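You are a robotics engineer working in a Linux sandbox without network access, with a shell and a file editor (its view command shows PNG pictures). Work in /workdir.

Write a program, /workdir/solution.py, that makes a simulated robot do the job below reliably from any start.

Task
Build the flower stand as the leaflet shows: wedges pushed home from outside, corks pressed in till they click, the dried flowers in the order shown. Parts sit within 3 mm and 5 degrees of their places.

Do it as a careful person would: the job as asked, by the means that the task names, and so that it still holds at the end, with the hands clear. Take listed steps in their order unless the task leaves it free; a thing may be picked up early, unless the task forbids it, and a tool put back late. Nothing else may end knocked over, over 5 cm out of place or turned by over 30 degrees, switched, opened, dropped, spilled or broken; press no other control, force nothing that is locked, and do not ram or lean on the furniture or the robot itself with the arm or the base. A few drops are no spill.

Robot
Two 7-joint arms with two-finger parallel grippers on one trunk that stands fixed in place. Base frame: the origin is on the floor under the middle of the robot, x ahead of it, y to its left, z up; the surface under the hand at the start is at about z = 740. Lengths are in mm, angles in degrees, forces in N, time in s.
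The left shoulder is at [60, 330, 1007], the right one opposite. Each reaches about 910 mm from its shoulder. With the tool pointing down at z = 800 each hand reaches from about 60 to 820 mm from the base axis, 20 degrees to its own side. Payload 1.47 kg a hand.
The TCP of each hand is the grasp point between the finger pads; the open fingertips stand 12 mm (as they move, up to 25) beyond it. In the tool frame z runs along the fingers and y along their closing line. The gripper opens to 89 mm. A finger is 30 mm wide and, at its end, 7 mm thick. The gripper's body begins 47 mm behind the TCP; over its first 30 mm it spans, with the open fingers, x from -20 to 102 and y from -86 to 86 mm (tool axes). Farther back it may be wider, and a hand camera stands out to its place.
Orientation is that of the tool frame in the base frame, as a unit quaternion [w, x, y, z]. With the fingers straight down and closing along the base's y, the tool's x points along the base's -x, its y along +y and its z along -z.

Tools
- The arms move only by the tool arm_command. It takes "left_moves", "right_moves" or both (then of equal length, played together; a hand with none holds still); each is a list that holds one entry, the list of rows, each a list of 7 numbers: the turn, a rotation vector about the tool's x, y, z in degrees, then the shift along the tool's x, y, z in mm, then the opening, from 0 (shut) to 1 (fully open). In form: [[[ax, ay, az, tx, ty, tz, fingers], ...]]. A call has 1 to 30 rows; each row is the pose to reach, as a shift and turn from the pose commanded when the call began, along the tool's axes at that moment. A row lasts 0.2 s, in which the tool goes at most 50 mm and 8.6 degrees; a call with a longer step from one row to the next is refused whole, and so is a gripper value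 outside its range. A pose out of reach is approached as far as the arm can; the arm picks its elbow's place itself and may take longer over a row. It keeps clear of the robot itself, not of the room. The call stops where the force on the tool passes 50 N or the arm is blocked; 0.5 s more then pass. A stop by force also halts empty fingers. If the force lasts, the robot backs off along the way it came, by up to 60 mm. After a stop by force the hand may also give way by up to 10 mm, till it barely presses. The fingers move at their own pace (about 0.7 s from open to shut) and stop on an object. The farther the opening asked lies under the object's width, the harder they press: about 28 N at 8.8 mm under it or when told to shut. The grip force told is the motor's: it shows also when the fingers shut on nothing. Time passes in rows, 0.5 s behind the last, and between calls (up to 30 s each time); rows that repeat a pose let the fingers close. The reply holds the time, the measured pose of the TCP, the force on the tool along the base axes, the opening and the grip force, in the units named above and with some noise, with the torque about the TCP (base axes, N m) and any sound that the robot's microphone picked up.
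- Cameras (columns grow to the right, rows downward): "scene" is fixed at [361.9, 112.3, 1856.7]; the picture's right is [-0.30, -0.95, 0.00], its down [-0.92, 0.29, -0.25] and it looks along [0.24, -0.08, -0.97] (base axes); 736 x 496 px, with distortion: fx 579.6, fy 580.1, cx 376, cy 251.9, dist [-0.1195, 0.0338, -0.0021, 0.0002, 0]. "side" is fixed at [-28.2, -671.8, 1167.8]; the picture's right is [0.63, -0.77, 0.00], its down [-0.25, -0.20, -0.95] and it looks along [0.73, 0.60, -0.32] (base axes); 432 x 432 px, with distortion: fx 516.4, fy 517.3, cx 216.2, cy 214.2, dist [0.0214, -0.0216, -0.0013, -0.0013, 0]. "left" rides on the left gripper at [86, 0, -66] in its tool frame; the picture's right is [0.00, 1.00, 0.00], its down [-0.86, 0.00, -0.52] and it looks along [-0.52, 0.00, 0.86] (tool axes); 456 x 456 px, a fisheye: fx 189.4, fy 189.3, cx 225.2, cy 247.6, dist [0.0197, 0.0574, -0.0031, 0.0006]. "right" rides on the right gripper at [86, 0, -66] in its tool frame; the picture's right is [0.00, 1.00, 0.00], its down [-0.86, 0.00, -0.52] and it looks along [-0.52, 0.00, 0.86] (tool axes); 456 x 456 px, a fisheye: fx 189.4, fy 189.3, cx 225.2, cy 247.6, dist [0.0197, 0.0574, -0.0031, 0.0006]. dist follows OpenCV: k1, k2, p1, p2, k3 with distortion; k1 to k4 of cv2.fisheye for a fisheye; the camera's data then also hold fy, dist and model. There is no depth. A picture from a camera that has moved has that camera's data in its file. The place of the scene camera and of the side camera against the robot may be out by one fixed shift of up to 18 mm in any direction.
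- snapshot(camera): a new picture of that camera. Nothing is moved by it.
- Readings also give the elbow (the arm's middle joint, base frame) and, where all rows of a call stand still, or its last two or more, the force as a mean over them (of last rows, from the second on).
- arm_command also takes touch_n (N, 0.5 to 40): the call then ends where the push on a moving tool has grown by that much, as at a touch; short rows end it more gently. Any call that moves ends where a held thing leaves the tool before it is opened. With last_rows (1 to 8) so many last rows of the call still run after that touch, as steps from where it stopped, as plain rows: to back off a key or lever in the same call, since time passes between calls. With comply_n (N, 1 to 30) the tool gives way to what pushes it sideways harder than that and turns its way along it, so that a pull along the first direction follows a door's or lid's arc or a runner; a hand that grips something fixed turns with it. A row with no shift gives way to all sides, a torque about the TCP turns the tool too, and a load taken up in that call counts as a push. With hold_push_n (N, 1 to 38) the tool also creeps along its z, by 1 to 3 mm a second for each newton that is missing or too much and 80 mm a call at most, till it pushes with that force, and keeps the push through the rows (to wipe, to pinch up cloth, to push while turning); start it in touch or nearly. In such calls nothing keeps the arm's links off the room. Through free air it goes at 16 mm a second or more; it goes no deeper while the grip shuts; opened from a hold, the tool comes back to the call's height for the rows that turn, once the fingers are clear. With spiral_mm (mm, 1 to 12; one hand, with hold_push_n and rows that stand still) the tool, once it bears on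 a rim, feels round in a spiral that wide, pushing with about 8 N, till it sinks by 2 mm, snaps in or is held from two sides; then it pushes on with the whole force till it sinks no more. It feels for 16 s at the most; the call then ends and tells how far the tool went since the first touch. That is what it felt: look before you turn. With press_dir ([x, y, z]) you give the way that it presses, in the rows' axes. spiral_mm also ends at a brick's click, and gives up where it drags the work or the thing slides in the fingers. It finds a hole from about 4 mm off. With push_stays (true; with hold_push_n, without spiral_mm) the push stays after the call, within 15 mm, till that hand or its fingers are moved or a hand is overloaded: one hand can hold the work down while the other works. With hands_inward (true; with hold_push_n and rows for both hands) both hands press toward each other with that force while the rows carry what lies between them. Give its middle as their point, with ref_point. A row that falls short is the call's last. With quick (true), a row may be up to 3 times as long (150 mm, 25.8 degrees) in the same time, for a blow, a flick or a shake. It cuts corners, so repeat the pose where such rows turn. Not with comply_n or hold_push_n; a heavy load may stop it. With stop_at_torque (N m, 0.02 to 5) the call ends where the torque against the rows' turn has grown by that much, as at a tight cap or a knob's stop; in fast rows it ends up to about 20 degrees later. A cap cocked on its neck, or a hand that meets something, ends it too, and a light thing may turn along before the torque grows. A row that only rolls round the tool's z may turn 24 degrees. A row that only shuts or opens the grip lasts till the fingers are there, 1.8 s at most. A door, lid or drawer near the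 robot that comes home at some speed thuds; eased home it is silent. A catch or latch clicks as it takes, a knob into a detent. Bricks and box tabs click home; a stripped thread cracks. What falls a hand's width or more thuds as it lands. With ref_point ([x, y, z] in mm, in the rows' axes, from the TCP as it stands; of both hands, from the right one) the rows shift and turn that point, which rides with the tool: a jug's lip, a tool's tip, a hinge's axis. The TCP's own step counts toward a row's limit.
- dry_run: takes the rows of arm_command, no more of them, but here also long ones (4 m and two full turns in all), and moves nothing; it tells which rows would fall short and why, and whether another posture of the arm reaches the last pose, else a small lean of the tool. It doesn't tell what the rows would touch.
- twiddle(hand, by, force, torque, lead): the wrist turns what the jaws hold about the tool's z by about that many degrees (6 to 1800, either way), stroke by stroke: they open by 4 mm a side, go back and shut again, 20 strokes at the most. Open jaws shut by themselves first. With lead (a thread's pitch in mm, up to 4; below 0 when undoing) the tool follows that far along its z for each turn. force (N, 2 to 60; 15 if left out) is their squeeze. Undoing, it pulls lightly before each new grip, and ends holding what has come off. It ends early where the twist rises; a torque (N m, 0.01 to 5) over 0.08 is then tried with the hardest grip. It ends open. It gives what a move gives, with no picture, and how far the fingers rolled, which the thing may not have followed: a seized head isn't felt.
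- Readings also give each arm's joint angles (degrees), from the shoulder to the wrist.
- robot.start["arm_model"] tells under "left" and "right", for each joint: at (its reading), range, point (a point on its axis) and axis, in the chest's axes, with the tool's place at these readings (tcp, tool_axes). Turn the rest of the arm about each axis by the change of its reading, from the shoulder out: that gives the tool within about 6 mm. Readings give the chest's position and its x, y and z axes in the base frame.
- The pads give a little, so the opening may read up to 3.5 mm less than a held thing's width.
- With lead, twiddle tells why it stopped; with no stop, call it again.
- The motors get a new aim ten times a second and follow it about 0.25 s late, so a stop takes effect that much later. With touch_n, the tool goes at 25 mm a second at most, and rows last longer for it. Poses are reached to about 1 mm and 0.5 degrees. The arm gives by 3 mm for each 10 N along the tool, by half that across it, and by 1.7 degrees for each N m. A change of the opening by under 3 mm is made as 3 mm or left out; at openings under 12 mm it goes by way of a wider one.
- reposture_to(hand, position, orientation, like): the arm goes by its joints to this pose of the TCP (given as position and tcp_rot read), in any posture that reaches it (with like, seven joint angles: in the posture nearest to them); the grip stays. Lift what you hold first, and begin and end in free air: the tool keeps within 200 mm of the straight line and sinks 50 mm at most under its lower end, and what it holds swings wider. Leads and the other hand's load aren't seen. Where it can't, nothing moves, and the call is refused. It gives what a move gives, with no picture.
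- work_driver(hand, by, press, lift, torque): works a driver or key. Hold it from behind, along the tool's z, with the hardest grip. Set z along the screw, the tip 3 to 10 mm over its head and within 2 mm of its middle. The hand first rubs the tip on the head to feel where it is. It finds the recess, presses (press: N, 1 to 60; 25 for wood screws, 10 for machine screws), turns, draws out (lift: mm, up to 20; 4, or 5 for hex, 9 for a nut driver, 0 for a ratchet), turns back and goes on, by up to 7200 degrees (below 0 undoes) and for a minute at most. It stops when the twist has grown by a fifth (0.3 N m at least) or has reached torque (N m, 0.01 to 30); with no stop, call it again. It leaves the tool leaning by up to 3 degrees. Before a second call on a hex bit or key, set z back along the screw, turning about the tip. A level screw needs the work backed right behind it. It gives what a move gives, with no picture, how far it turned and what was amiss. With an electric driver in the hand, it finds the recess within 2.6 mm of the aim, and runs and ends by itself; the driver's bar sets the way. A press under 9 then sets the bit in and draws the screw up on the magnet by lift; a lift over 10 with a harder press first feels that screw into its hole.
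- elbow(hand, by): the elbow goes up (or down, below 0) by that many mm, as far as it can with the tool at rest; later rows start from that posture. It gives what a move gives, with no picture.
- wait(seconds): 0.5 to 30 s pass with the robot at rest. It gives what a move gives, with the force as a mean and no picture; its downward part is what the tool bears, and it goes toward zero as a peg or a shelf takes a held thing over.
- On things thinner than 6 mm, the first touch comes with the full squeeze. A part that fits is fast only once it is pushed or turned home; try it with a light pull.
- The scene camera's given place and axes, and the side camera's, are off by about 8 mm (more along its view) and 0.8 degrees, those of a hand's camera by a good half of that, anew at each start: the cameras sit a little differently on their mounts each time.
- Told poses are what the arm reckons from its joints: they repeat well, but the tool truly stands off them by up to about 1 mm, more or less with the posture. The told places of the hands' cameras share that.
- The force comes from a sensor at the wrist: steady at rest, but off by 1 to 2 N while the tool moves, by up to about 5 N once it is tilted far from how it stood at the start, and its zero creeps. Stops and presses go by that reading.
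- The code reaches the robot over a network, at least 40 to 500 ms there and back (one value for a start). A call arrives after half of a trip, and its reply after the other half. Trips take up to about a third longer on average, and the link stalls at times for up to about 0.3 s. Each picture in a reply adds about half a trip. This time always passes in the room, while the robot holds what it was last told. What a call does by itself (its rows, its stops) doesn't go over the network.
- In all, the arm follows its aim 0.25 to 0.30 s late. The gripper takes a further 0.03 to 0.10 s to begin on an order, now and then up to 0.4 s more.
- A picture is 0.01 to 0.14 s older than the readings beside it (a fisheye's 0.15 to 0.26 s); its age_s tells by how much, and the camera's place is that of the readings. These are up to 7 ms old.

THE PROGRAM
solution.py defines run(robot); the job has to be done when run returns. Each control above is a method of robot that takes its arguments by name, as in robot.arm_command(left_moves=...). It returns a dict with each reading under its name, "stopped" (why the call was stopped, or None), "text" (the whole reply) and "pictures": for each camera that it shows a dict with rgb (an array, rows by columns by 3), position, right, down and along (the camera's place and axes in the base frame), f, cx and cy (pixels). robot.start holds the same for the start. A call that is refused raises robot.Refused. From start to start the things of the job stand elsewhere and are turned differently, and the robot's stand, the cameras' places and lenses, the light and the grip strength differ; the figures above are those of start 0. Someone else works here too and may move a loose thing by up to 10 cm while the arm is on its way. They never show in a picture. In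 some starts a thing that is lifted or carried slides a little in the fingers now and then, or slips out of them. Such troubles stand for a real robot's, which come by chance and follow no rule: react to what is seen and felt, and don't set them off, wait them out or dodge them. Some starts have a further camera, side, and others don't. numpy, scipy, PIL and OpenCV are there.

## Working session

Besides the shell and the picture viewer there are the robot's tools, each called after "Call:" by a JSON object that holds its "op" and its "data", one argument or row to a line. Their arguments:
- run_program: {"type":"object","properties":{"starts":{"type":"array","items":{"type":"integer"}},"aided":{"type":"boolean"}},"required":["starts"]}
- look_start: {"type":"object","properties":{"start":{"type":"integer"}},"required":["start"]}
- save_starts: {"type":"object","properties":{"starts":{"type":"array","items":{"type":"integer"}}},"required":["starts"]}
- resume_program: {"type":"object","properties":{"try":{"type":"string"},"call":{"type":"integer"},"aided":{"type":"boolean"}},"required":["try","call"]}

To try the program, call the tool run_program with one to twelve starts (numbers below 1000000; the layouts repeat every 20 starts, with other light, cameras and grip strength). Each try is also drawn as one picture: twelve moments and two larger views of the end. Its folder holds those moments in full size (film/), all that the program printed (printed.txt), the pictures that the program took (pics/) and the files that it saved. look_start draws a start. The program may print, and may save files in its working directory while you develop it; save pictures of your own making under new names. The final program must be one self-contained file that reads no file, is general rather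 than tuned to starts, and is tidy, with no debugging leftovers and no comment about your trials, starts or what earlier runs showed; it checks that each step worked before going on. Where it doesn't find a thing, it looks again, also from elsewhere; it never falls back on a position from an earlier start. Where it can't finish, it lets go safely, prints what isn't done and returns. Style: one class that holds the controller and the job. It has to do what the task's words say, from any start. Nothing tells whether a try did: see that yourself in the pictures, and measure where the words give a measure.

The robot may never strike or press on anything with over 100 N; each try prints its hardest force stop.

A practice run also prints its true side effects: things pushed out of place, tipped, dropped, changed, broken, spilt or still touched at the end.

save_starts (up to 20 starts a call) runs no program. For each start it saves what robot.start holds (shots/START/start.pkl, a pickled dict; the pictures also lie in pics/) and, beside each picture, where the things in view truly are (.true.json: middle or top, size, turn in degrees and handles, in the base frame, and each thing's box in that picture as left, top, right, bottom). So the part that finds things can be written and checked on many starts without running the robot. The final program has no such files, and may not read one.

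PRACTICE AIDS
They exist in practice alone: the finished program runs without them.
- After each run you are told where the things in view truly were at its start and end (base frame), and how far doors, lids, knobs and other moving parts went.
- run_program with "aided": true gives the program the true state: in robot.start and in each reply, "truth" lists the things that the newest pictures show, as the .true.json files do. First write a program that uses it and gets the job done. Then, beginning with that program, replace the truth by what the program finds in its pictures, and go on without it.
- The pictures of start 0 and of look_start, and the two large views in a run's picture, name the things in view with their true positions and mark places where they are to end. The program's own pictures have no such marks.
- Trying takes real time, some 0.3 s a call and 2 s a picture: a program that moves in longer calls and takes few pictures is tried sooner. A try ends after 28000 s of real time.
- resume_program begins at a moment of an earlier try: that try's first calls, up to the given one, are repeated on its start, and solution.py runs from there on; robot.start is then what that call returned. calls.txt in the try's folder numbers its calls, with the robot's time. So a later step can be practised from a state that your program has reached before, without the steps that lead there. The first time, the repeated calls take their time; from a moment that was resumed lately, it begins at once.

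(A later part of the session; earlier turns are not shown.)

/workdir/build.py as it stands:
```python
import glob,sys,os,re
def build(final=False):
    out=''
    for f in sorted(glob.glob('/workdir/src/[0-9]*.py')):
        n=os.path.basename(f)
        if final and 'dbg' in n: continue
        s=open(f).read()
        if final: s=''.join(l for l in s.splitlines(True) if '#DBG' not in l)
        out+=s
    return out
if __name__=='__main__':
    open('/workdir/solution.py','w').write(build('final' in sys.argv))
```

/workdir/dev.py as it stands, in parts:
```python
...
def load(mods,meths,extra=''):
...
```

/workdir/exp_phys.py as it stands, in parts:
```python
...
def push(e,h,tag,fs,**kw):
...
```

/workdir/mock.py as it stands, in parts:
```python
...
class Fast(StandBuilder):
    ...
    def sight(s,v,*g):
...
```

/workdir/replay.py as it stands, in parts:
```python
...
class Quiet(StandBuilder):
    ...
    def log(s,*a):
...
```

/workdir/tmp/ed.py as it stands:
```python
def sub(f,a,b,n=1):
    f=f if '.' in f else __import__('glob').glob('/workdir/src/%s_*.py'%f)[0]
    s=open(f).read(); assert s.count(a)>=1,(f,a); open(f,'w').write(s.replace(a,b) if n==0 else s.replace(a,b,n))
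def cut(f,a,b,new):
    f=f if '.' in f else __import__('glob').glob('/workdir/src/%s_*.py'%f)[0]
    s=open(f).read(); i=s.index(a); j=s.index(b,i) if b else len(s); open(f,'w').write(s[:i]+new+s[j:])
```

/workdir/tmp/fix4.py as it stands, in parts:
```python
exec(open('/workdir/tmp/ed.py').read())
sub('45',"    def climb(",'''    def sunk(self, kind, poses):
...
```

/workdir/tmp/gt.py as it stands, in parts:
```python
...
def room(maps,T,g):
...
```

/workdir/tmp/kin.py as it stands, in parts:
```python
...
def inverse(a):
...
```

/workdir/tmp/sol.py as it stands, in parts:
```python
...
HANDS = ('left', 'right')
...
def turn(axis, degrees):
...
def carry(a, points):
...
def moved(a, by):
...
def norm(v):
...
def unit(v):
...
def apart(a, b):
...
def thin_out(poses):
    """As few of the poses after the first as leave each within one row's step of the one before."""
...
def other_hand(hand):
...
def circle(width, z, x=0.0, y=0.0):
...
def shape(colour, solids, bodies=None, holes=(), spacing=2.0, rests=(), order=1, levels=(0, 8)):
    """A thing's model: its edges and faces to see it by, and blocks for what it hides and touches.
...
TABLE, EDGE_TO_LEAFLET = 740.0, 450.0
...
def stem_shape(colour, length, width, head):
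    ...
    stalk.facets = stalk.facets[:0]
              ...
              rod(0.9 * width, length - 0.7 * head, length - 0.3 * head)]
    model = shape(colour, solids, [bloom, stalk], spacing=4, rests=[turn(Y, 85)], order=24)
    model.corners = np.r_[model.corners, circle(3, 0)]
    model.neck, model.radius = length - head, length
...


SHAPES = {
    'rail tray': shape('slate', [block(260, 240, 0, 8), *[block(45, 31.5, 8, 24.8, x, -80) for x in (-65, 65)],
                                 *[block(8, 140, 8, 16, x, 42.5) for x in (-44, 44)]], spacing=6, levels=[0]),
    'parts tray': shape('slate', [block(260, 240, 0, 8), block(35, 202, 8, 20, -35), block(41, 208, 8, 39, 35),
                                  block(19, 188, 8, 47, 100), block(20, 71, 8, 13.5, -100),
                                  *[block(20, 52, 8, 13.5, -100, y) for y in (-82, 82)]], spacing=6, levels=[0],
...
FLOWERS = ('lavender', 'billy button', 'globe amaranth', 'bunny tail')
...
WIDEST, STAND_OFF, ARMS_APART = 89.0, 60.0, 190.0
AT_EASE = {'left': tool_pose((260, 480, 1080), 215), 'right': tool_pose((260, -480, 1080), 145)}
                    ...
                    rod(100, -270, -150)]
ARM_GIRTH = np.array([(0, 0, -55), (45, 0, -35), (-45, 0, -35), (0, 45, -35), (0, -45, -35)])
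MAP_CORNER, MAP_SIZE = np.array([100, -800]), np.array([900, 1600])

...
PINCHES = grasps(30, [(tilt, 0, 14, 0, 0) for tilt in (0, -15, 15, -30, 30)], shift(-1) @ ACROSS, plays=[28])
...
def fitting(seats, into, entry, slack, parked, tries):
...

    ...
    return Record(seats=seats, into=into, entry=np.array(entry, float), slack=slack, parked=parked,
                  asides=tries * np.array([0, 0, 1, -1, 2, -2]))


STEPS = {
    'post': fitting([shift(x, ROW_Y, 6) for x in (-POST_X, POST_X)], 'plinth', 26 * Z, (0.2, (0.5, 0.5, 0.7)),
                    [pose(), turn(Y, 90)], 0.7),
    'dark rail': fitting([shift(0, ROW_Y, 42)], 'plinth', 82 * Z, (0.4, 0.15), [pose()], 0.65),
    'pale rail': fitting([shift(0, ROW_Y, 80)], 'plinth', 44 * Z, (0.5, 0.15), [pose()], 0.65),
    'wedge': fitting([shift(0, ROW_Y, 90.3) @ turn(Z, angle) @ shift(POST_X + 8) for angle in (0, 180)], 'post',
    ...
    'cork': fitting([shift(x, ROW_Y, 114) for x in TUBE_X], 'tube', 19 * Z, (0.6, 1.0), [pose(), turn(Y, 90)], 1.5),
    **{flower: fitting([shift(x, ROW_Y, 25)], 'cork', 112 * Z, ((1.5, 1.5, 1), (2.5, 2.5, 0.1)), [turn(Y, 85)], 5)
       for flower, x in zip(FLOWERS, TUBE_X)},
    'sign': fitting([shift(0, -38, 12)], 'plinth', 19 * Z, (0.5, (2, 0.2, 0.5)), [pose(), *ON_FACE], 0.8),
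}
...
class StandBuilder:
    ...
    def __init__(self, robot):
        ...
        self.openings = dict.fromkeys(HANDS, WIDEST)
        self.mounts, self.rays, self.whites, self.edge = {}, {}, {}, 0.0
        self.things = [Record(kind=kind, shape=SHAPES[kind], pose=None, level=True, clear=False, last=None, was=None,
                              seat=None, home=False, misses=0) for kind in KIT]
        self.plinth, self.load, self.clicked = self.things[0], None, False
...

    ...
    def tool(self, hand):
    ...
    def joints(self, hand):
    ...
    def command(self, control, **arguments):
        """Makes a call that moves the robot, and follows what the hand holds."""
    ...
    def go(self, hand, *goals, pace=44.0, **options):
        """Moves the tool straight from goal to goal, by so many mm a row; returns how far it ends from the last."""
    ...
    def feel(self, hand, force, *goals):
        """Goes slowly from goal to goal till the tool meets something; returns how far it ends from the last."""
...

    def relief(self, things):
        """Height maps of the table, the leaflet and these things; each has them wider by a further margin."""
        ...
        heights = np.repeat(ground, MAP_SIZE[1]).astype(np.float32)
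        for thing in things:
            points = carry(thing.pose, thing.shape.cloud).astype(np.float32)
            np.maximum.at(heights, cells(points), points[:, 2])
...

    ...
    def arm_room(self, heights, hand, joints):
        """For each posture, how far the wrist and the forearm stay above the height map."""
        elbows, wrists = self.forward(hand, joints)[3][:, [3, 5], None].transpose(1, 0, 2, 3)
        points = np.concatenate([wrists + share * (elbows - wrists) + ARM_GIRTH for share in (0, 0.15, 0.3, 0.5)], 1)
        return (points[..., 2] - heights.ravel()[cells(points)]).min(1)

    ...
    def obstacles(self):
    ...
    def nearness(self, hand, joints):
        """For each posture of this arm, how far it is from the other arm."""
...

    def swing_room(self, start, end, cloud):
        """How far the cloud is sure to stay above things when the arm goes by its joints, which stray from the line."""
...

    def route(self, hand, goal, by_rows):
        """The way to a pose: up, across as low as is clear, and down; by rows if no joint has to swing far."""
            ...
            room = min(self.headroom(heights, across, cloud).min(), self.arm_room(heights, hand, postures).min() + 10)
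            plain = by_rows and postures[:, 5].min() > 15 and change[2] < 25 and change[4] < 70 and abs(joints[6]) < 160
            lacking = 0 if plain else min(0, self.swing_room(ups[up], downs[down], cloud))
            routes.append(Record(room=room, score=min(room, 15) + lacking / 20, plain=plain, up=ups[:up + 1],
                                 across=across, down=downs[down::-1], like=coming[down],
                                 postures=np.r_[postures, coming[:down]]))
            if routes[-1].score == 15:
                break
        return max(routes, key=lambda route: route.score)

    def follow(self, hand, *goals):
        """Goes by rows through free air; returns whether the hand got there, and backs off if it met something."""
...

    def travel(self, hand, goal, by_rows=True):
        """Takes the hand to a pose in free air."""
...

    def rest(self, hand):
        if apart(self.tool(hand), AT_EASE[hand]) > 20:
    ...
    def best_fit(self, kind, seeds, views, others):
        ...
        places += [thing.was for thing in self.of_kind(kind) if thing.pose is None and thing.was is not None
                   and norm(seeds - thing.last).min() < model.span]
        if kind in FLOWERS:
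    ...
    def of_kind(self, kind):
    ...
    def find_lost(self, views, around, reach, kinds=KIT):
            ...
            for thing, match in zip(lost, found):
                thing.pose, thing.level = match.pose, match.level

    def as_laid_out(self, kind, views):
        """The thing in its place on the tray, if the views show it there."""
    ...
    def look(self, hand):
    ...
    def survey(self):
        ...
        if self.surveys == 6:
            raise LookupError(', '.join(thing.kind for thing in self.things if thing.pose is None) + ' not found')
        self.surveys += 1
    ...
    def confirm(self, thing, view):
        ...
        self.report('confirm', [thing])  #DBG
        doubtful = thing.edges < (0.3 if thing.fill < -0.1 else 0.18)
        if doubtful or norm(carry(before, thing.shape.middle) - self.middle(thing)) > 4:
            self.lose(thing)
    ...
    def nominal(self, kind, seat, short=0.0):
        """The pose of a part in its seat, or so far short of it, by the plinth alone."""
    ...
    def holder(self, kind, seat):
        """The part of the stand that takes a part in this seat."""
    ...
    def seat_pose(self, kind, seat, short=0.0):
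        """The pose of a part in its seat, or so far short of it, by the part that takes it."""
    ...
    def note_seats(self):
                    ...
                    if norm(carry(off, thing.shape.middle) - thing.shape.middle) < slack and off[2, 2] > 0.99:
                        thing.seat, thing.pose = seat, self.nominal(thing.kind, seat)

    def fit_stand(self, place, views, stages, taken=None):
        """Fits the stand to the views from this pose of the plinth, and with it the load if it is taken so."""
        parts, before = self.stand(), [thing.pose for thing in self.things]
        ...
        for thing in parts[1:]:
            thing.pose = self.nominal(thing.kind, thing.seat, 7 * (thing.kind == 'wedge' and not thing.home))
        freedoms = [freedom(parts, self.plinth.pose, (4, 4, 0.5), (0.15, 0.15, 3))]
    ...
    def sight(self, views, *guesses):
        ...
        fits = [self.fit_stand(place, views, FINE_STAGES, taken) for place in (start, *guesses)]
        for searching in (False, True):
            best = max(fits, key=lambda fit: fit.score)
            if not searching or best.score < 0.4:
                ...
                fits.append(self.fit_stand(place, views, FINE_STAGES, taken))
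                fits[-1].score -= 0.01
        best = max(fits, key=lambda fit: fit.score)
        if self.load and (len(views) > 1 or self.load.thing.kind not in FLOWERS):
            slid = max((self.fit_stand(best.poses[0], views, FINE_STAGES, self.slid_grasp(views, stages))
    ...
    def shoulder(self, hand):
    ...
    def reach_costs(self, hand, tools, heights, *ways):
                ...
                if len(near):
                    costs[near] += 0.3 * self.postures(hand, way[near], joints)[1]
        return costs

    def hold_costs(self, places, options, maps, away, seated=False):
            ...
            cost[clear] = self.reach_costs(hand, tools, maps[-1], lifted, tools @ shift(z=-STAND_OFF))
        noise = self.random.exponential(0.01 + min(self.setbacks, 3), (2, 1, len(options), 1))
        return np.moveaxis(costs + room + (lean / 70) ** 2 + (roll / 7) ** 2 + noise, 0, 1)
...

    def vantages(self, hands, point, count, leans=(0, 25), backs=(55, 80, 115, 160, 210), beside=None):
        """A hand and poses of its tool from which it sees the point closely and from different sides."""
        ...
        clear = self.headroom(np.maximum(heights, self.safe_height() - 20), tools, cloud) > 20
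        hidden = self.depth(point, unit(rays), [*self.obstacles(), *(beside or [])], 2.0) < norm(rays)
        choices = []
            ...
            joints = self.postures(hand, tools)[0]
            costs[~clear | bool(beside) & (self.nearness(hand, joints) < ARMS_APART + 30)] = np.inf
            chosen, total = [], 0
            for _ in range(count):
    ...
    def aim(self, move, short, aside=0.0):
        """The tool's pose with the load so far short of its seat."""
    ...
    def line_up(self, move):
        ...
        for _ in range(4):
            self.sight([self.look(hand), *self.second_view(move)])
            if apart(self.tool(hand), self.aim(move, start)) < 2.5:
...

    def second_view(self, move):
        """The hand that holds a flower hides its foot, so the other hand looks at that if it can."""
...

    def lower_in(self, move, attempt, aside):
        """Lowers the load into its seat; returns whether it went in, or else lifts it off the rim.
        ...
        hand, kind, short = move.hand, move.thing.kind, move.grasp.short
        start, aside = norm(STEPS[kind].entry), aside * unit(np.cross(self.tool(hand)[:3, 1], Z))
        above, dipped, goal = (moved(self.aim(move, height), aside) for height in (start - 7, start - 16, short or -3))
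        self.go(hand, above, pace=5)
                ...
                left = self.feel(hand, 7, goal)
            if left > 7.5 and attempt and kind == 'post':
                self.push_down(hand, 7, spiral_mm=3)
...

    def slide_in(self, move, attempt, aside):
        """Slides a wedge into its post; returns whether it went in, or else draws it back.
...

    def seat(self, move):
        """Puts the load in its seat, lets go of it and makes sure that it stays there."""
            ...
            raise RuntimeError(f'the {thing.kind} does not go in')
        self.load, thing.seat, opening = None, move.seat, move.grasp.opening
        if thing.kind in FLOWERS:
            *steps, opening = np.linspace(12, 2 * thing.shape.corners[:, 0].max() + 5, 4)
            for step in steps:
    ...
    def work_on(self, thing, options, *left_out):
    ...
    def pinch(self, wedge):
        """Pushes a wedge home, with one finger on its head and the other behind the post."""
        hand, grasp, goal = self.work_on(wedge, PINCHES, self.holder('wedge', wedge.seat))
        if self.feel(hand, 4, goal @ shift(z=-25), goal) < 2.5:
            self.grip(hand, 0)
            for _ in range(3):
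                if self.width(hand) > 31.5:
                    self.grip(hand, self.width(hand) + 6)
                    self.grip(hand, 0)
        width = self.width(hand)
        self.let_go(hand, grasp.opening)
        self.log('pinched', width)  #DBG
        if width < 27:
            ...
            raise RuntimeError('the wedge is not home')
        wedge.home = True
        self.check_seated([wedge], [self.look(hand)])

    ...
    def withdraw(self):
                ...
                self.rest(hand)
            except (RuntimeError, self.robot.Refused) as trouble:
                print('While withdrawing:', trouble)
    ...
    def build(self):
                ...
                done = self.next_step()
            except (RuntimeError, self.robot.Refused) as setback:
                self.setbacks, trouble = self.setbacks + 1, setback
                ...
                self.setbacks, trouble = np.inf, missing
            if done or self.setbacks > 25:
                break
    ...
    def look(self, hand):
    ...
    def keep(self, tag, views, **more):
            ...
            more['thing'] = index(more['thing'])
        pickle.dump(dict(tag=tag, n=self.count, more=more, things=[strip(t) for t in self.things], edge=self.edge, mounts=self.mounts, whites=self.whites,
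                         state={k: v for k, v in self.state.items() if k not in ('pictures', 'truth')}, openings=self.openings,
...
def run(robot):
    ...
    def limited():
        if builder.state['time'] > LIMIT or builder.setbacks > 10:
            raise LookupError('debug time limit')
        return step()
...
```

```bash
cd /workdir; cp -r src src_bak4 2>/dev/null; cat > tmp/e1.py <<'EOF'
exec(open('/workdir/tmp/ed.py').read())
# ---- 1: travel in pieces
cut('32','    def swing_room(self','    def route(self','')
cut('32',"            plain = by_rows and postures","    def follow(self",'''            plain = by_rows and postures[:, 5].min() > 15 and change[2] < 25 and change[4] < 70 and abs(joints[6]) < 160
            routes.append(Record(room=room, plain=plain, up=ups[:up + 1], across=across, down=downs[down::-1],
                                 postures=np.r_[postures, coming[:down]]))
            if room > 15:
                break
        return max(routes, key=lambda route: route.room)

''')
cut('32',"    def travel(self","    def rest(self",'''    def swing(self, hand, poses, postures):
        """Goes through these poses by the joints, in pieces that are nearly straight; by rows where that is refused."""
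        points = poses[:, :3, 3]
        stray = norm(points - np.linspace(points[0], points[-1], len(points))).max()
        marks = np.linspace(0, len(poses) - 1, 2 + int(np.sqrt(stray / 35))).astype(int)
        for first, last in zip(marks, marks[1:]):
            try:
                self.command(self.robot.reposture_to, hand=hand, position=points[last].tolist(),
                             orientation=np.roll(Rotation.from_matrix(poses[last, :3, :3]).as_quat(), 1).tolist(),
                             like=postures[last].tolist())
            except self.robot.Refused:
                self.log('REFUSED', hand, points[first].round(), points[last].round(), self.joints(hand).round(), postures[last].round(), len(marks) - 1)  #DBG
                self.follow(hand, *thin_out(poses[first:last + 1]))
            if apart(self.tool(hand), poses[last]) > 15:
                break

    def travel(self, hand, goal, by_rows=True):
        """Takes the hand to a pose in free air."""
        route = self.route(hand, goal, by_rows)
        if goal is not AT_EASE[hand]:
            if route.room < 0:
                self.rest(hand)
                raise RuntimeError('there is no clear way')
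            if self.nearness(hand, route.postures).min() < ARMS_APART:
                self.rest(other_hand(hand))
        up, across, down = map(thin_out, (route.up, route.across, route.down))
        if route.plain:
            if not self.follow(hand, *up, route.up[-1], *across, route.down[0], *down, goal):
                self.travel(hand, goal, False)
            return
        self.follow(hand, *up)
        self.swing(hand, route.across, route.postures)
        if apart(self.tool(hand), route.down[0]) > 5 or not self.follow(hand, *down):
            raise RuntimeError('the hand did not get there')

''')
# ---- 2: ground
sub('15',"MAP_CORNER, MAP_SIZE = np.array([100, -800]), np.array([900, 1600])","MAP_CORNER, MAP_SIZE = np.array([0, -800]), np.array([1000, 1600])")
cut('32',"    def relief(self","        for thing in things:\n            points",'''    def ground(self):
        """A height map of the table, the leaflet and the arms' mounts, with room for whatever stands beside the kit."""
        x, y = (np.arange(size) + corner for size, corner in zip(MAP_SIZE, MAP_CORNER))
        leaflet = max(self.edge, 400) + EDGE_TO_LEAFLET
        ahead = np.select([x < 175, x < self.edge - 3, x < leaflet + 35], [TABLE, 0, TABLE], TABLE + 1.7 * (x - leaflet))
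        beside = np.select([y < min(self.breadth, default=-500) - 100, y > max([395, *self.breadth]) + 200],
                           [TABLE + 60, 2000], 0)
        heights = np.maximum(ahead[:, None].astype(np.float32), beside.astype(np.float32))
        heights[x < self.edge - 3] = np.where(heights[x < self.edge - 3] == TABLE + 60, 0, heights[x < self.edge - 3])
        for hand in HANDS:
            cv2.circle(heights, (self.shoulder(hand)[:2] - MAP_CORNER)[::-1].astype(int).tolist(), 115, 1090, -1)
        return heights.ravel()

    def relief(self, things):
        """Height maps of the ground and these things; each has them wider by a further margin."""
        heights = self.ground()
''')
sub('32',"        heights[x < self.edge - 3] = np.where(heights[x < self.edge - 3] == TABLE + 60, 0, heights[x < self.edge - 3])\n","")
sub('32',"for share in (0, 0.15, 0.3, 0.5)], 1)","\n                                 for share in (0, 0.15, 0.3, 0.5, 0.75, 1)], 1)")
sub('32',"ARM_GIRTH \n","ARM_GIRTH\n")
sub('25',"self.mounts, self.rays, self.whites, self.edge = {}, {}, {}, 0.0","self.mounts, self.rays, self.whites, self.edge, self.breadth = {}, {}, {}, 0.0, []")
sub('50',"                thing.pose, thing.level = match.pose, match.level\n","""                thing.pose, thing.level = match.pose, match.level
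                self.breadth += list(np.percentile(carry(thing.pose, thing.shape.corners)[:, 1], (0, 100)))
""")
sub('55',"                    costs[near] += 0.3 * self.postures(hand, way[near], joints)[1]\n","""                    farther, strain = self.postures(hand, way[near], joints)
                    costs[near] += np.where(self.arm_room(heights, hand, farther) > 8, 0.3 * strain, np.inf)
""")
sub('55',"(2, 1, len(options), 1))","(2, 1, *room.shape[1:]))")
# ---- 3: crash
sub('45',"and norm(seeds - thing.last).min() < model.span]","and norm(seeds - carry(thing.was, model.middle)).min() < model.span]")
sub('52',"            raise LookupError(', '.join(","            self.setbacks = np.inf\n            raise RuntimeError(', '.join(")
cut('60',"            except (RuntimeError, self.robot.Refused) as setback:","            if done or self.setbacks",'''            except Exception as setback:
                self.setbacks, trouble = self.setbacks + 1, setback
                self.log('SETBACK', setback, *[] if type(setback) is RuntimeError else ['CRASH', __import__('traceback').format_exc()])  #DBG
                if self.load:
                    self.load.handicap += 10
''')
sub('60',"            except (RuntimeError, self.robot.Refused) as trouble:","            except Exception as trouble:")
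sub('91',"            raise LookupError('debug time limit')","            builder.setbacks = np.inf\n            raise RuntimeError('debug time limit')")
# ---- 4: flowers
cut('60',"    def second_view(self","    def lower_in(self","")
sub('60',"self.sight([self.look(hand), *self.second_view(move)])","self.sight([self.look(hand)])")
sub('55',", backs=(55, 80, 115, 160, 210), beside=None):",", backs=(55, 80, 115, 160, 210)):")
sub('55',"[*self.obstacles(), *(beside or [])], 2.0)","self.obstacles(), 2.0)")
sub('55',"            costs[~clear | bool(beside) & (self.nearness(hand, joints) < ARMS_APART + 30)] = np.inf\n","            costs[~clear] = np.inf\n")
sub('52',"        for searching in (False, True):\n","""        if self.load and sum(fits[0].seen[:-1]) < 60:
            self.log('sight skipped', round(sum(fits[0].seen[:-1])))  #DBG
            return
        for searching in (False, True):
""")
sub('52',"fits[-1].score -= 0.01\n","fits[-1].score -= 0.01 + 5 / (sum(fits[-1].seen) + 5)\n")
sub('52',"if self.load and (len(views) > 1 or self.load.thing.kind not in FLOWERS):","if self.load and self.load.thing.kind not in FLOWERS:")
sub('12',"    model = shape(colour, solids, [bloom, stalk], spacing=4, rests=[turn(Y, 85)], order=24)\n","""    lying = turn(Y, np.degrees(np.arccos((width - 3) / (2 * length - head))))
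    model = shape(colour, solids, [bloom, stalk], spacing=4, rests=[lying], order=24)
""")
sub('17',"(2.5, 2.5, 0.1)), [turn(Y, 85)], 5)\n","(2.5, 2.5, 0.1)),\n                       SHAPES[flower].rests[1:], 5)\n")
# ---- 5, 6: retries
sub('17',"asides=tries * np.array([0, 0, 1, -1, 2, -2]))","asides=tries * np.array([(0, 0), (0, 0), (1, 0), (-1, 0), (0, 1), (0, -1), (2, 0), (-2, 0)]))")
sub('60',"        start, aside = norm(STEPS[kind].entry), aside * unit(np.cross(self.tool(hand)[:3, 1], Z))\n","""        start, across = norm(STEPS[kind].entry), unit(np.cross(self.tool(hand)[:3, 1], Z))
        aside = aside @ (across, np.cross(Z, across))
""")
sub('60',"if left > 7.5 and attempt and kind == 'post':","if left > 7.5 and attempt % 2 and kind in ('post', 'sign'):")
cut('60',"    def slide_in(self","    def seat(self",'''    def stands_out(self, wedge, seat):
        """How far a wedge is from being home."""
        return (inverse(self.seat_pose('wedge', seat)) @ wedge.pose)[0, 3]

    def slide_in(self, move, attempt, aside):
        """Slides a wedge into its post; returns whether it went in, or else draws it back.

        After a miss its tip first feels for the top of the rail. The stand yields before a wedge that misses, so it
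        is the camera that tells.
        """
        hand, way, rise = move.hand, self.seat_pose('wedge', move.seat)[:3, 0], aside[1]
        before, goal = (self.aim(move, short, aside[0]) for short in (28, move.grasp.short))
        if attempt:
            self.go(hand, moved(self.tool(hand), 5 * Z), moved(before, 5 * Z), pace=5)
            if self.go(hand, moved(before, -8 * Z), pace=1.5, touch_n=2.5) > 1.5:
                rise += (self.tool(hand) - before)[2, 3] + 2
        self.go(hand, moved(before, rise * Z), pace=5)
        self.feel(hand, 5, moved(before, rise * Z - way), moved(goal, rise * Z))
        self.sight([self.look(hand)], *[moved(self.plinth.pose, -pushed * way) for pushed in range(4, 30, 4)])
        out = self.stands_out(move.thing, move.seat)
        self.log('wedge out %.1f rise %.1f' % (out, rise), aside)  #DBG
        if out > 11.5:
            self.go(hand, moved(self.tool(hand), (34 - out) * (way + Z / 16)), pace=10)
        return out <= 11.5

''')
# ---- 7: re-pinch
sub('25',"seat=None, home=False, misses=0)","seat=None, short=0, home=False, misses=0)")
sub('52',"self.nominal(thing.kind, thing.seat, 7 * (thing.kind == 'wedge' and not thing.home))","self.nominal(thing.kind, thing.seat, thing.short)")
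sub('52',"                        thing.seat, thing.pose = seat, self.nominal(thing.kind, seat)\n","""                        thing.seat, thing.pose = seat, self.nominal(thing.kind, seat)
                        if thing.kind == 'wedge':
                            thing.short, thing.home = max(0, off[0, 3]), thing.home and off[0, 3] < 2
""")
sub('60',"        self.load, thing.seat, opening = None, move.seat, move.grasp.opening\n","""        self.load, thing.seat, opening = None, move.seat, move.grasp.opening
        thing.short = self.stands_out(thing, move.seat) if thing.kind == 'wedge' else 0
""")
sub('60','''        """Pushes a wedge home, with one finger on its head and the other behind the post."""
        hand, grasp, goal = self.work_on(wedge, PINCHES, self.holder('wedge', wedge.seat))
''','''        """Pushes a wedge home, with one finger on its head and the other behind the post.

        That may jolt the other wedge loose, which therefore gets a second push.
        """
        hand, grasp, goal = self.work_on(wedge, PINCHES, self.holder('wedge', wedge.seat))
        if wedge.short > 3 or self.stands_out(wedge, wedge.seat) > 3:
            for other in self.of_kind('wedge'):
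                if other.home:
                    other.short, other.home = 2.5, False
        self.log('pinch out %.1f' % self.stands_out(wedge, wedge.seat))  #DBG
''')
sub('60',"        wedge.home = True\n","        wedge.short, wedge.home = 0, True\n")
# ---- 8: confirm
sub('52',"        doubtful = thing.edges < (0.3 if thing.fill < -0.1 else 0.18)\n","""        faint = thing.clear or thing.kind == 'tube'
        doubtful = thing.edges < (0.35 if not faint else 0.3 if thing.fill < -0.1 else 0.18)
""")
sub('80',"edge=self.edge,","edge=self.edge, breadth=self.breadth,")
EOF
python3 tmp/e1.py && python3 build.py && cat mock.py && cat replay.py
```

```text
"""kinematic mock.  usage: mock.py [fast] [trouble] starts..."""
import sys,os,pickle,time,types,copy,traceback
os.environ['OMP_NUM_THREADS']=os.environ['OPENBLAS_NUM_THREADS']='1'
sys.path.insert(0,'/workdir')
import numpy as np,cv2,build
cv2.setNumThreads(1)
np.set_printoptions(suppress=True,linewidth=200,precision=2)
S=types.ModuleType('S'); src=build.build(); fn=f'/workdir/tmp/sol{os.getpid()}.py'; open('/workdir/tmp/sol.py','w').write(src); exec(compile(src,'/workdir/tmp/sol.py','exec'),S.__dict__)
globals().update({k:v for k,v in vars(S).items() if not k.startswith('_')})
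RGB=dict(oak=(190,148,95),walnut=(85,62,52),glass=(140,153,140),slate=(72,80,88),purple=(95,72,140),yellow=(215,175,35),crimson=(150,30,60),cream=(200,195,168))
def fine_solids(k):
    m=SHAPES[k]
    if k in FLOWERS:
        L=m.radius; h=L-m.neck; w=2*m.corners[:,0].max(); z=np.linspace(-1,1,11)
        return np.array([rod(3,0,m.neck)]+[rod(w*np.sqrt(1-((a+b)/2)**2),m.neck+h/2*(1+a),m.neck+h/2*(1+b)) for a,b in zip(z,z[1:])],float)
    if k=='wedge': return np.array([block(14,6,0,20,x=7)]+[block(4,6,0,10+x/8,x=x) for x in range(-22,0,4)],float)
    if k=='post': return np.array([block(16,30,0,72),block(16,42,16,36),block(16,27,72,74),block(16,20,72,105.7),block(16,16,105,108)],float)
    if k=='tube': return np.array([rod(25,9,92),rod(22.5,4.5,9),rod(17,1,4.5),rod(11,0,1)],float)
    if k=='cork': return np.array([rod(28,0,11),rod(21,-7,0),rod(18.5,-10,-7)],float)
    return m.solids
FINE={k:fine_solids(k) for k in SHAPES}
def in_hole(k,p):
    x,y,z=p.T
    if k=='plinth': return (z>21.9)&((abs(abs(x)-104)<8.15)&(abs(y-18)<15.15)|(abs(x)<28.8)&(abs(y+38)<2.5))
    if 'rail' in k and 'tray' not in k: return (z>9.9)&((abs(abs(x)-104)<8.4)&(abs(y)<(15.3 if 'dark' in k else 10.2))|(np.hypot(abs(abs(x)-44)-22,y)<12.7))
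    if k=='post': return (abs(x)>7.9)&(abs(y)<3.4)&(z>84)&(z<94.7)
    if k=='cork': return (z>10.9)&(np.hypot(x,y)<6.15)
    if k=='parts tray': 
        yy=abs(abs(y)-56)-28; return (z>19.9)&(np.hypot(x+35,yy)<9.75)|(z>38.9)&(np.hypot(x-35,yy)<12.9)
    return np.zeros(len(p),bool)
TOL=dict(post=1.0,wedge=.6,tube=1.5,cork=2.5,sign=1.0,**{'dark rail':2.5,'pale rail':2.5},**{f:4.5 for f in FLOWERS})
def inside(solids,p,m):
    out=np.zeros(len(p),bool)
    for s in solids:
        d=abs(p-s[:3]); h=s[3:6]+m; i=(d<h).all(1)
        if s[6]: i&=np.hypot(d[:,0],d[:,1])<h[0]
        out|=i
    return out
def world(s):
    return [Record(kind=k,shape=SHAPES[k],pose=p,level=l,seat=None,home=False) for k,p,l in pickle.load(open(f'/workdir/tmp/world{s}.pkl','rb'))]
class Mock:
    class Refused(Exception): pass
    def __init__(s,n,fast,trouble):
        s.rng=np.random.default_rng(n); s.fast=fast; s.trouble=trouble; s.warn=[]
        s.start=pickle.load(open(f'/workdir/shots/{n%20}/start.pkl','rb')); s.k=StandBuilder(s); s.k.edge=s.edge=452. if n%20 in (2,10,17) else 400.; s.ground=s.k.relief([])[0]; s.things=world(n%20); s.plinth=s.things[0]
        s.T={h:s.k.tool(h) for h in HANDS}; s.q={h:s.k.joints(h) for h in HANDS}; s.w={h:88.8 for h in HANDS}; s.held=None; s.t=0; s.cpu=time.process_time(); s.used=0
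        s.lens={h:dict(s.start['pictures'][h]) for h in HANDS}; s.mount={}; s.true={}; s.rays={}
        for h in HANDS:
            s.k.take_view(h,s.lens[h]); s.mount[h]=s.k.mounts[h]; s.true[h]=s.mount[h]@pose(s.rng.normal(size=3)*2.5*(not fast))@turn(s.rng.normal(size=3)*.3*(not fast),1)
            l=s.lens[h]; px=np.stack(np.meshgrid(np.arange(456.),np.arange(456.)),-1); fl=(px-(l['cx'],l['cy']))/(l['f'],l['fy']); A=np.linspace(0,1.5,300)
            a=np.interp(norm(fl),A*np.polyval([*l['dist'][::-1],1],A**2),A)[...,None]; s.rays[h]=np.concatenate([unit(fl)*np.sin(a),np.cos(a)],-1).reshape(-1,3).astype(np.float32)
        s.start['pictures']={h:s.picture(h) for h in HANDS}; s.snapf=s.rng.uniform(14,44)
        s.victims=list(s.rng.choice(s.things[:3]+s.things[5:7]+s.things[11:21],2,replace=False)) if trouble else []
    def note(s,*a):
        m=' '.join(map(str,a)); s.b.log('MOCK',m)
        if not any('gripper/'+t.kind in m and t.seat is not None for t in s.things if t.kind in ('wedge','post',*FLOWERS)): s.warn.append('%.0f '%s.t+m)
    def picture(s,h):
        c=s.T[h]@s.mount[h]; l=dict(s.lens[h],position=c[:3,3],right=c[:3,0],down=c[:3,1],along=c[:3,2])
        if s.fast: return l
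        c=s.T[h]@s.true[h]; e=c[:3,3]; R=s.rays[h]@c[:3,:3].T.astype(np.float32); D=(TABLE-e[2])/np.minimum(R[:,2],-1e-3); off=e[0]+D*R[:,0]<s.edge
        im=np.where(off[:,None],np.float32([110,85,62]),np.float32([168,168,166])); D[off]=1e5
        g=Record(kind='g',pose=s.T[h],shape=gripper_shape(round(s.w[h])))
        for t in s.things+[g]:
            to=carry(t.pose,t.shape.middle)-e; near=np.flatnonzero(to@to-(t.shape.radius+4)**2<np.maximum(R@to.astype(np.float32),0)**2)
            if not len(near): continue
            o=carry(inverse(t.pose),e); r=R[near]@t.pose[:3,:3]
            for j,so in enumerate(FINE.get(t.kind,g.shape.solids[:8])):
                tt=so[:3]-o; m=np.flatnonzero(tt@tt-so[3:6]@so[3:6]<np.maximum(r@tt,0)**2)
                d=first_hit([so],o,r[m],0); k=d<D[near[m]]; m=m[k]; d=d[k]
                if not len(m): continue
                p=o+r[m]*d[:,None]; u=(p-so[:3])/so[3:6]; n=np.sign(u)*(abs(u)>=abs(u).max(1,keepdims=True))
                if so[6]: n=np.where(abs(u[:,2:])>.999,n*Z,unit(u*(1,1,0)))
                if t.kind in FLOWERS and j: n=unit(p-(0,0,(t.shape.neck+t.shape.radius)/2))
                sh=.72+.3*(n@t.pose[:3,:3].T@np.array([-.35,.3,.88])); sh=sh*np.where(in_hole(t.kind,p),.4,1)
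                col=(35,35,35) if t is g else (110,120,70) if t.kind in FLOWERS and not j else RGB[t.shape.colour]
                im[near[m]]=sh[:,None]*col; D[near[m]]=d
        im=cv2.GaussianBlur(im.reshape(456,456,3).astype(np.float32),(0,0),.7)+s.rng.normal(size=(456,456,1))*1.5
        l['rgb']=np.clip(im,0,255).astype(np.uint8); return l
    def tick(s,dt):
        s.t+=dt
    def enter(s):
        d=time.process_time()-s.cpu; s.used+=d; s.t+=d
    def truth(s):
        N={'plinth':'stand plinth','post':'stepped post','tube':'glass tube','sign':'slate sign',**{f:f+' stem' for f in FLOWERS}}
        return [dict(name=N.get(t.kind,t.kind),centre=carry(t.pose,(t.shape.corners.min(0)+t.shape.corners.max(0))/2),yaw=heading(t.pose[:,0]),tilt=np.degrees(np.arccos(np.clip(t.pose[2,2],-1,1)))) for t in s.things]
    def snapshot(s,camera):
        s.enter(); s.t+=.4; o=dict(pictures={camera:s.picture(camera)},truth=s.truth()); s.cpu=time.process_time(); return o
    def reply(s,stopped=None,**more):
        o=dict(stopped=stopped,time=s.t,**more)
        for h in HANDS:
            o.update({h+'_position':s.T[h][:3,3].round(1).tolist(),h+'_tcp_rot':np.roll(Rotation.from_matrix(s.T[h][:3,:3]).as_quat(),1).round(4).tolist(),h+'_wrist_force':[0,0,0],h+'_grip_width':round(s.w[h],1),h+'_joint angles':s.q[h].round(1).tolist()})
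        s.k.state=o; s.cpu=time.process_time(); return o
    def stand(s): return [s.plinth]+[t for t in s.things if t.seat is not None]
    def near_seat(s,t,P):
        if t.kind not in STEPS: return None
        st=STEPS[t.kind]; u=unit(st.entry)
        for k,seat in enumerate(st.seats):
            if any(o.seat==k and o.kind==t.kind and o is not t for o in s.things): continue
            off=inverse(s.plinth.pose@seat)@P; a=off[:3,3]@u
            if t.kind in FLOWERS:
                foot=off[:3,3]+off[:3,2]*max(0,100-a)
                if -5<a<115 and norm(foot[:2])<4.5 and off[2,2]>.99: return k,a,norm(foot[:2])
                continue
            sy=t.shape.symmetries[np.argmax([np.trace((off@y)[:3,:3]) for y in t.shape.symmetries])]; off=off@sy
            if len(t.shape.symmetries)>2: e=norm(off[:2,3])+(off[2,2]<.997)*9
            elif t.kind=='wedge': e=max(abs(carry(off,(-24,0,0))[1]),abs(off[2,3]-a*u[2])-1)+(norm(turn_between(off,pose()))>5)*9
            else: c=t.shape.corners[t.shape.corners[:,2]<1]; e=abs(carry(off,c)-c)[:,:2].max()+(off[2,2]<.997)*9
            if -5<a<norm(st.entry)+5 and e<TOL[t.kind]: return k,a,e
    def contact(s,h,T,w):
        g=carry(T,bare(round(w))); H=s.held if s.held and s.held.hand==h else None; clouds=[('gripper',g,H.all if H else [])]
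        if H and not H.drag:
            P=T@H.rel; t=H.all[0]; skip=[t]; ns=s.near_seat(t,P)
            if ns:
                skip+=s.stand()
                if ns[1]<-.2: return 'seat'
            if norm((P-H.origin)[:2,3])<3: skip+=H.touching
            clouds.append(('load',carry(P,t.shape.cloud[::3]),skip))
        if H and H.drag: clouds.append(('plinth',carry(T@H.rel@inverse(H.origin)@H.plinth,s.plinth.shape.cloud[::9])+Z,H.all))
        for name,c,skip in clouds:
            if ((c[:,2]<TABLE-.3)&(c[:,0]>s.edge)).any(): return name+'/table'
            if ((c[:,0]>s.edge+480)&(c[:,2]<TABLE+1.7*(c[:,0]-s.edge-460))).any(): return name+'/leaflet'
            lo,hi=c.min(0),c.max(0)
            for t in s.things:
                m=carry(t.pose,t.shape.middle)
                if among(t,skip) or (m<lo-t.shape.span).any() or (m>hi+t.shape.span).any(): continue
                if inside(FINE[t.kind],carry(inverse(t.pose),c[norm(c-m)<t.shape.span+1]),-.35).any(): return name+'/'+t.kind
    def set(s,h,T):
        s.T[h]=T; H=s.held
        if H and H.hand==h:
            M=T@H.rel@inverse(H.all[0].pose)
            for t in H.all: t.pose=M@t.pose
        for v in s.victims:
            if v.seat is None and not(H and among(v,H.all)) and norm(carry(v.pose,v.shape.middle)-T[:3,3])<130 and (v is s.plinth or abs(carry(v.pose,v.shape.corners)[:,2].min()-TABLE)<1) and not H:
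                s.victims=[o for o in s.victims if o is not v]; G=s.stand() if v is s.plinth else [v]; free=s.k.free_table([t for t in s.things if not among(t,G)])
                for _ in range(200):
                    M=about(carry(v.pose,v.shape.middle),pose(np.r_[s.rng.uniform(-70,70,2),0])@turn(Z,s.rng.uniform(-30,30)))
                    if free[cells(carry(M@v.pose,v.shape.cloud[::5]))].min()>15:
                        for t in G: t.pose=M@t.pose
                        s.note('moved',v.kind); break
                break
    def drop(s,t):
        m=t.shape; ups=(m.rests[:,None]@m.symmetries)[...,2,:3].reshape(-1,3)
        if len(m.symmetries)>2: ups=(m.rests@turn(Z,180-heading(t.pose[2])))[:,2,:3]
        up=ups[np.argmax(ups@t.pose[2,:3])]
        if t.kind in('tube',*FLOWERS): up=ups[1]
        t.pose=about(carry(t.pose,m.middle),tip_onto(t.pose[:3,:3]@up,Z))@t.pose; t.pose=moved(t.pose,Z*(TABLE-carry(t.pose,m.corners)[:,2].min())); t.level=True
        free=s.k.free_table([o for o in s.things if o is not t])
        for r in np.linspace(0,200,400):
            P=moved(t.pose,np.r_[s.rng.normal(size=2)*r,0])
            if free[cells(carry(P,m.cloud[::3]))].min()>3: t.pose=P; break
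    def fingers(s,h,w):
        T=s.T[h]; H=s.held if s.held and s.held.hand==h else None
        if H:
            if w<=s.w[h]: return
            s.held=None; t=H.all[0]
            if H.drag: s.plinth.pose=moved(s.plinth.pose,Z*(TABLE-s.plinth.pose[2,3]))
            else:
                ns=s.near_seat(t,t.pose)
                if ns:
                    t.seat=ns[0]; t.home=False; t.pose=s.plinth.pose@STEPS[t.kind].seats[ns[0]]@shift(ns[1]*(t.kind=='wedge'))
                    if t.kind in FLOWERS: t.pose=t.pose@turn(X,1.5)
                    if t.kind=='wedge' and ns[1]>16: t.seat=None; s.drop(t); s.note('wedge fell')
                else:
                    low=carry(t.pose,t.shape.corners)[:,2].min()-TABLE
                    if low>8: s.note('dropped',t.kind,round(low))
                    s.drop(t)
        elif w<s.w[h]-1:
            got=[]
            for t in s.things:
                p=carry(inverse(T)@t.pose,t.shape.cloud); k=(abs(p[:,0])<15)&(abs(p[:,1])<s.w[h]/2+.5)&(p[:,2]<fingertip(np.minimum(2*abs(p[:,1]),88)))&(p[:,2]>-20)
                if k.any() and abs(p[k,1]).max()>w/2: got.append((t,p[k]))
            kinds=sorted(t.kind for t,_ in got)
            if kinds==['post','wedge']:
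                t=[t for t,_ in got if t.kind=='wedge'][0]; t.home=True; t.pose=s.plinth.pose@STEPS['wedge'].seats[t.seat]; w=30
            elif got:
                if len(got)>1: s.note('gripped several',kinds)
                t,p=max(got,key=lambda g:len(g[1])); rel=inverse(T)@t.pose; c=p.mean(0); loc=carry(inverse(rel),p)
                if len(t.shape.symmetries)<3: a=rel[:3,np.argmax(abs(rel[1,:3]))]; a=a*np.sign(a[1]); rel=about(c,tip_onto(a,Y))@rel
                else: a=rel[:3,2]; rel=about(c,tip_onto(a,unit(a*(1,0,1))))@rel
                y=carry(rel,loc)[:,1]; w=np.ptp(y); rel=shift(y=-(y.max()+y.min())/2)@rel; drag=t.seat is not None and t.kind=='post' and not any(o.seat is not None and 'rail' in o.kind for o in s.things)
                touching=[o for o in s.things if o is not t and inside(FINE[o.kind],carry(inverse(o.pose),carry(t.pose,t.shape.cloud)),2).any()]
                s.held=Record(hand=h,all=[t]+[o for o in s.stand() if o is not t]*drag,rel=rel,drag=drag,origin=t.pose,touching=touching,plinth=s.plinth.pose)
                if not drag: t.seat=None
                s.set(h,T)
        s.w[h]=w
    def arms(s,h):
        s.k.state=dict(s.k.state,**{other_hand(h)+'_joint angles':s.q[other_hand(h)]}); d=s.k.nearness(h,s.q[h][None])[0]
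        if d<150: return 'arms %.0f'%d
        if s.k.arm_room(s.ground,h,s.q[h][None])[0]<0: return 'forearm/table'
    def arm_command(s,touch_n=None,hold_push_n=None,press_dir=None,spiral_mm=None,**kw):
        s.enter(); (key,rows),=kw.items(); h=key[:-6]; rows=np.array(rows[0]); assert 1<=len(rows)<=30 and (rows[:,6]>=0).all() and (rows[:,6]<=1).all()
        start=s.T[h]; P=[start]+[start@pose(r[3:6])@turn(r[:3],1) for r in rows]; stopped=None; more={}; seen=set(); s.t+=.9
        for a,b in zip(P,P[1:]):
            if apart(a,b)>50 or norm(turn_between(a,b))>8.6: s.note('REFUSED step'); s.cpu=time.process_time(); raise s.Refused('step')
        if not s.fast or 1: P=[start]+[moved(p,s.rng.normal(size=3)*.15) for p in P[1:]]
        if hold_push_n:
            H=s.held; s.t+=1.5
            if spiral_mm and H:
                s.t+=8; t=H.all[0]; s.note('spiral',t.kind)
                for _ in range(400):
                    T=moved(start,np.r_[s.rng.uniform(-3,3,2),0]); ns=s.near_seat(t,T@H.rel)
                    if ns: s.set(h,moved(T,-Z*ns[1])); break
            else:
                for t in s.things:
                    if t.kind=='cork' and t.seat is not None and norm(carry(t.pose,11*Z)-carry(start,25*Z))<14 and hold_push_n>=min(s.snapf,38) and not t.home: t.home=True; more['heard']='snap'
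            return s.reply(None,**more)
        if s.held and s.trouble and not s.held.drag and apart(start,P[-1])>30 and s.rng.random()<.03 and not s.near_seat(s.held.all[0],s.held.all[0].pose):
            t=s.held.all[0]
            if s.rng.random()<.5: s.held=None; s.drop(t); s.w[h]=0; s.note('slipped',t.kind); return s.reply('left the tool')
            s.held.rel=about(15*Z,shift(*s.rng.normal(size=3)*(2,0,2))@turn(Y,s.rng.normal()*4))@s.held.rel; s.note('slid',t.kind)
        for a,b,r in zip(P,P[1:],rows):
            s.t+=.2; q,c=s.k.postures(h,[b],s.q[h])
            if np.isinf(c[0]): s.note('fell short',h,b[:3,3].round(),s.q[h].round()); break
            if abs(q[0]-s.q[h]).max()>40: s.note('joint leap',abs(q[0]-s.q[h]).round())
            s.q[h]=q[0]; n=int(apart(a,b)/(.7 if touch_n else 12))+1
            for k in range(n):
                T=blend(a,b,(k+1)/n); c=s.contact(h,T,s.w[h])
                if c=='load/post' and s.held.all[0].kind=='wedge' and touch_n:
                    for t in s.stand(): t.pose=moved(t.pose,(T-s.T[h])[:3,3]*(1,1,0))
                    c='pushes stand'
                elif c and touch_n:
                    stopped='force changed: '+c; break
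                if c and c not in seen and c!='seat': seen.add(c); s.note('HIT',c,T[:3,3].round())
                s.set(h,T)
            c=s.arms(h)
            if c and c[:4] not in seen: seen.add(c[:4]); s.note('HIT',c)
            if stopped: break
            w0=s.w[h]; s.fingers(h,r[6]*89)
            if s.w[h]>w0+1:
                c=s.contact(h,s.T[h],s.w[h])
                if c: s.note('OPEN HIT',c)
        return s.reply(stopped)
    def reposture_to(s,hand,position,orientation,like):
        s.enter(); T=pose(position,Rotation.from_quat(np.roll(orientation,-1)).as_matrix()); q,c=s.k.postures(hand,[T],np.array(like))
        if np.isinf(c[0]): s.cpu=time.process_time(); raise s.Refused('reach')
        Q=np.linspace(s.q[hand],q[0],30); seen=set(); s.t+=2+abs(q[0]-s.q[hand]).max()/60
        for j,P in zip(Q[1:],s.k.tool_poses(hand,Q[1:])):
            s.q[hand]=j; c=s.contact(hand,P,s.w[hand]) or s.arms(hand)
            if c and c[:4] not in seen: seen.add(c[:4]); s.note('HIT (reposture)',c)
        s.set(hand,T); return s.reply()
import functools
@functools.lru_cache(None)
def bare(w): so=np.r_[gripper_shape(w).solids,CAMERA_AND_WRIST]; return np.r_[surface(so[:4],4),surface(so[4:],10)]
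class Fast(StandBuilder):
    def twin(s,t): return s.robot.things[[t is o for o in s.things].index(True)]
    def take(s,t):
        o=s.twin(t); P=o.pose@t.shape.symmetries
        if t.pose is not None and len(P)>2: P=[o.pose@turn(Z,heading((inverse(o.pose)@t.pose)[:,0]))]
        t.pose=P[0] if t.pose is None else max(P,key=lambda p:np.trace(p[:3,:3].T@t.pose[:3,:3])); t.level=o.level
    def calibrate(s,v): s.edge=s.robot.edge
    def recheck(s,v):
        for t in s.obstacles():
            if not among(t,s.stand()) and apart(t.pose,s.twin(t).pose)>10: s.lose(t)
    def fill(s,t,v): return 1 if apart(t.pose,s.twin(t).pose)<10 else -1
    def find_lost(s,*a):
        for t in s.things:
            if t.pose is None: s.take(t)
    def confirm(s,t,v):
        b=t.pose; s.take(t)
        if apart(b,t.pose)>4: s.lose(t); raise RuntimeError('moved')
    def sight(s,v,*g):
        s.take(s.plinth)
        for t in s.stand(): t.edges=1
        for t in s.stand()[1:]: t.pose=s.nominal(t.kind,t.seat,7*(t.kind=='wedge' and not t.home))
        if s.load: s.take(s.load.thing); s.load.grasp.pose=inverse(s.load.thing.pose)@s.tool(s.load.hand)
    def keep(s,*a,**k): s.truth=[]
    def report(s,*a): pass
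    def next_step(s):
        if s.setbacks>5: raise LookupError('mock limit')
        return StandBuilder.next_step(s)
if __name__=='__main__':
    fast='fast' in sys.argv; trouble='trouble' in sys.argv
    for n in [int(a) for a in sys.argv[1:] if a.isdigit()]:
        d=f'/workdir/tmp/mock{n}'; os.makedirs(d,exist_ok=True); os.chdir(d); t0=time.time()
        m=Mock(n,fast,trouble); m.b=b=(Fast if fast else StandBuilder)(m)
        try: b.build()
        except Exception: print(traceback.format_exc()[-900:])
        L=open('log.txt').read().splitlines()
        print(f'== {n}: sim {m.t:.0f}s cpu {m.used:.0f} real {time.time()-t0:.0f} calls {b.calls} missing',[t.kind for t in m.things if t.kind in STEPS and (t.seat is None or t.kind in('wedge','cork') and not t.home)],'parks',sum('park [' in l for l in L))
        print('   ',' | '.join(m.warn[:14])); print('   ',' | '.join(l.replace('SETBACK ','').strip() for l in L if 'SETBACK' in l)[:600],flush=True)
"""rebuilds the builder's state at a kept moment of a real run"""
import sys,os,pickle,glob,re,types,json,copy,functools
os.environ['OMP_NUM_THREADS']=os.environ['OPENBLAS_NUM_THREADS']='1'
sys.path.insert(0,'/workdir')
import numpy as np,cv2,build
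cv2.setNumThreads(1)
np.set_printoptions(suppress=True,linewidth=200,precision=2)
S=types.ModuleType('S'); src=build.build(); open('/workdir/tmp/sol.py','w').write(src); exec(compile(src,'/workdir/tmp/sol.py','exec'),S.__dict__)
globals().update({k:v for k,v in vars(S).items() if not k.startswith('_')})
from cam import tile,grid
from dev import overlay
NAMES={'plinth': 'stand plinth', 'post': 'stepped post', 'tube': 'glass tube', 'sign': 'slate sign', **{f: f + ' stem' for f in FLOWERS}}
@functools.lru_cache(None)
def kept(run,s):
    d=f'/workdir/runs/{run:03d}_start{s}'; f=open(d+'/kept.pkl','rb'); K={}
    while True:
        try: k=pickle.load(f); K[k['n']]=k
        except Exception: break
    calls=[int(m) for m in re.findall(r'#(\d+) look',open(d+'/log.txt').read())]
    pics=sorted([p for p in glob.glob(d+'/pics/*.png') if not os.path.basename(p).startswith('000')],key=lambda p:int(os.path.basename(p).split('_')[0]))
    return Record(dir=d,K=K,pics=dict(zip(calls,pics)),n=(len(calls),len(pics)))
def starts(run): return sorted(int(d.split('start')[1]) for d in glob.glob(f'/workdir/runs/{run:03d}_start*'))
@functools.lru_cache(None)
def start0(l): return pickle.load(open(f'/workdir/shots/{l}/start.pkl','rb'))
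class Quiet(StandBuilder):
    verbose=False
    def log(s,*a):
        s.lines.append(' '.join(map(str,a)))
        if s.verbose: print(*a)
    def keep(s,tag,views,**k): s.truth=[t for v in views for t in v.truth]
def restore(run,s,n,cls=Quiet):
    R=kept(run,s); k=R.K[n]; b=cls(Record(start=start0(s%20))); b.lines=[]
    b.mounts,b.whites=dict(k['mounts']),dict(k['whites']); views=[]; b.edge=k.get('edge') or (452. if s%20 in (2,10,17) else 400.)
    for v in k['views']:
        p=R.pics[v['call']] if v['call'] else f"{R.dir}/pics/000_{v['hand']}.png"; h=v['hand']
        b.state={h+'_position':v['tool'][:3,3],h+'_tcp_rot':np.roll(Rotation.from_matrix(v['tool'][:3,:3]).as_quat(),1),h+'_grip_width':v['width']}
        w=b.take_view(h,dict(v['lens'],rgb=cv2.imread(p)[...,::-1].copy())); w.truth=v['truth']; w.call=v['call']; views.append(w)
    b.state=k['state']; b.openings=dict(k['openings'])
    for t,o in zip(b.things,k['things']): vars(t).update(copy.deepcopy(o))
    if k['load']:
        l=k['load']; b.load=Record(**{'handicap':0,**l,'thing':b.things[l['thing']],'grasp':Record(**l['grasp'])})
    b.truth=[t for v in views for t in v.truth]
    return b,views,k
def centre(t): c=t.shape.corners; return carry(t.pose,(c.min(0)+c.max(0))/2)
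def true_of(b,t):
    T=[x for x in b.truth if x['name']==NAMES.get(t.kind,t.kind)]
    return min(T,key=lambda x:norm(centre(t)-x['centre'])) if T else None
def show(b,v,things=None,at=None,r=110,size=456,plain=False):
    things=b.known() if things is None else things
    E=[] if plain else [b.visible_edges(v,t,b.known(t)) for t in things]; E=[e for e in E if len(e.chosen)]
    for e in E: b.measure_edges(e,1.5,e.thing.kind=='tube')
    return overlay(b,v,E,size/456,None if at is None else (b.project(v,np.asarray(at,float)),r),size)
def save(ims,cols=3,name='o'):
    h=max(i.shape[0] for i in ims); w=max(i.shape[1] for i in ims); rows=(len(ims)+cols-1)//cols; o=np.zeros((rows*h,min(cols,len(ims))*w,3),np.uint8)
    for k,i in enumerate(ims): o[k//cols*h:k//cols*h+i.shape[0],k%cols*w:k%cols*w+i.shape[1]]=i
    cv2.imwrite(f'/workdir/tmp/{name}.png',o)
def label(im,t): cv2.putText(im,str(t),(4,16),0,.5,(0,0,0),3); cv2.putText(im,str(t),(4,16),0,.5,(255,255,255),1); return im
def logstate(run,s,t):
    """joints and widths of both hands as last logged before time t"""
    out={}
    for l in open(f'/workdir/runs/{run:03d}_start{s}/log.txt'):
        m=re.match(r'\s*([\d.]+)\s+#(\d+) ([lr]) (\w+).*?J \[([^\]]*)\].* w ([\d.]+)',l)
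        if m and float(m[1])<=t: out[HANDS[m[3]=='r']]=(np.array(m[5].split(),float),float(m[6]))
    return out
def put(b,h,q,w):
    T=b.tool_poses(h,q[None])[0]; b.state=dict(b.state,**{h+'_position':T[:3,3],h+'_tcp_rot':np.roll(Rotation.from_matrix(T[:3,:3]).as_quat(),1),h+'_grip_width':w,h+'_joint angles':q})
```

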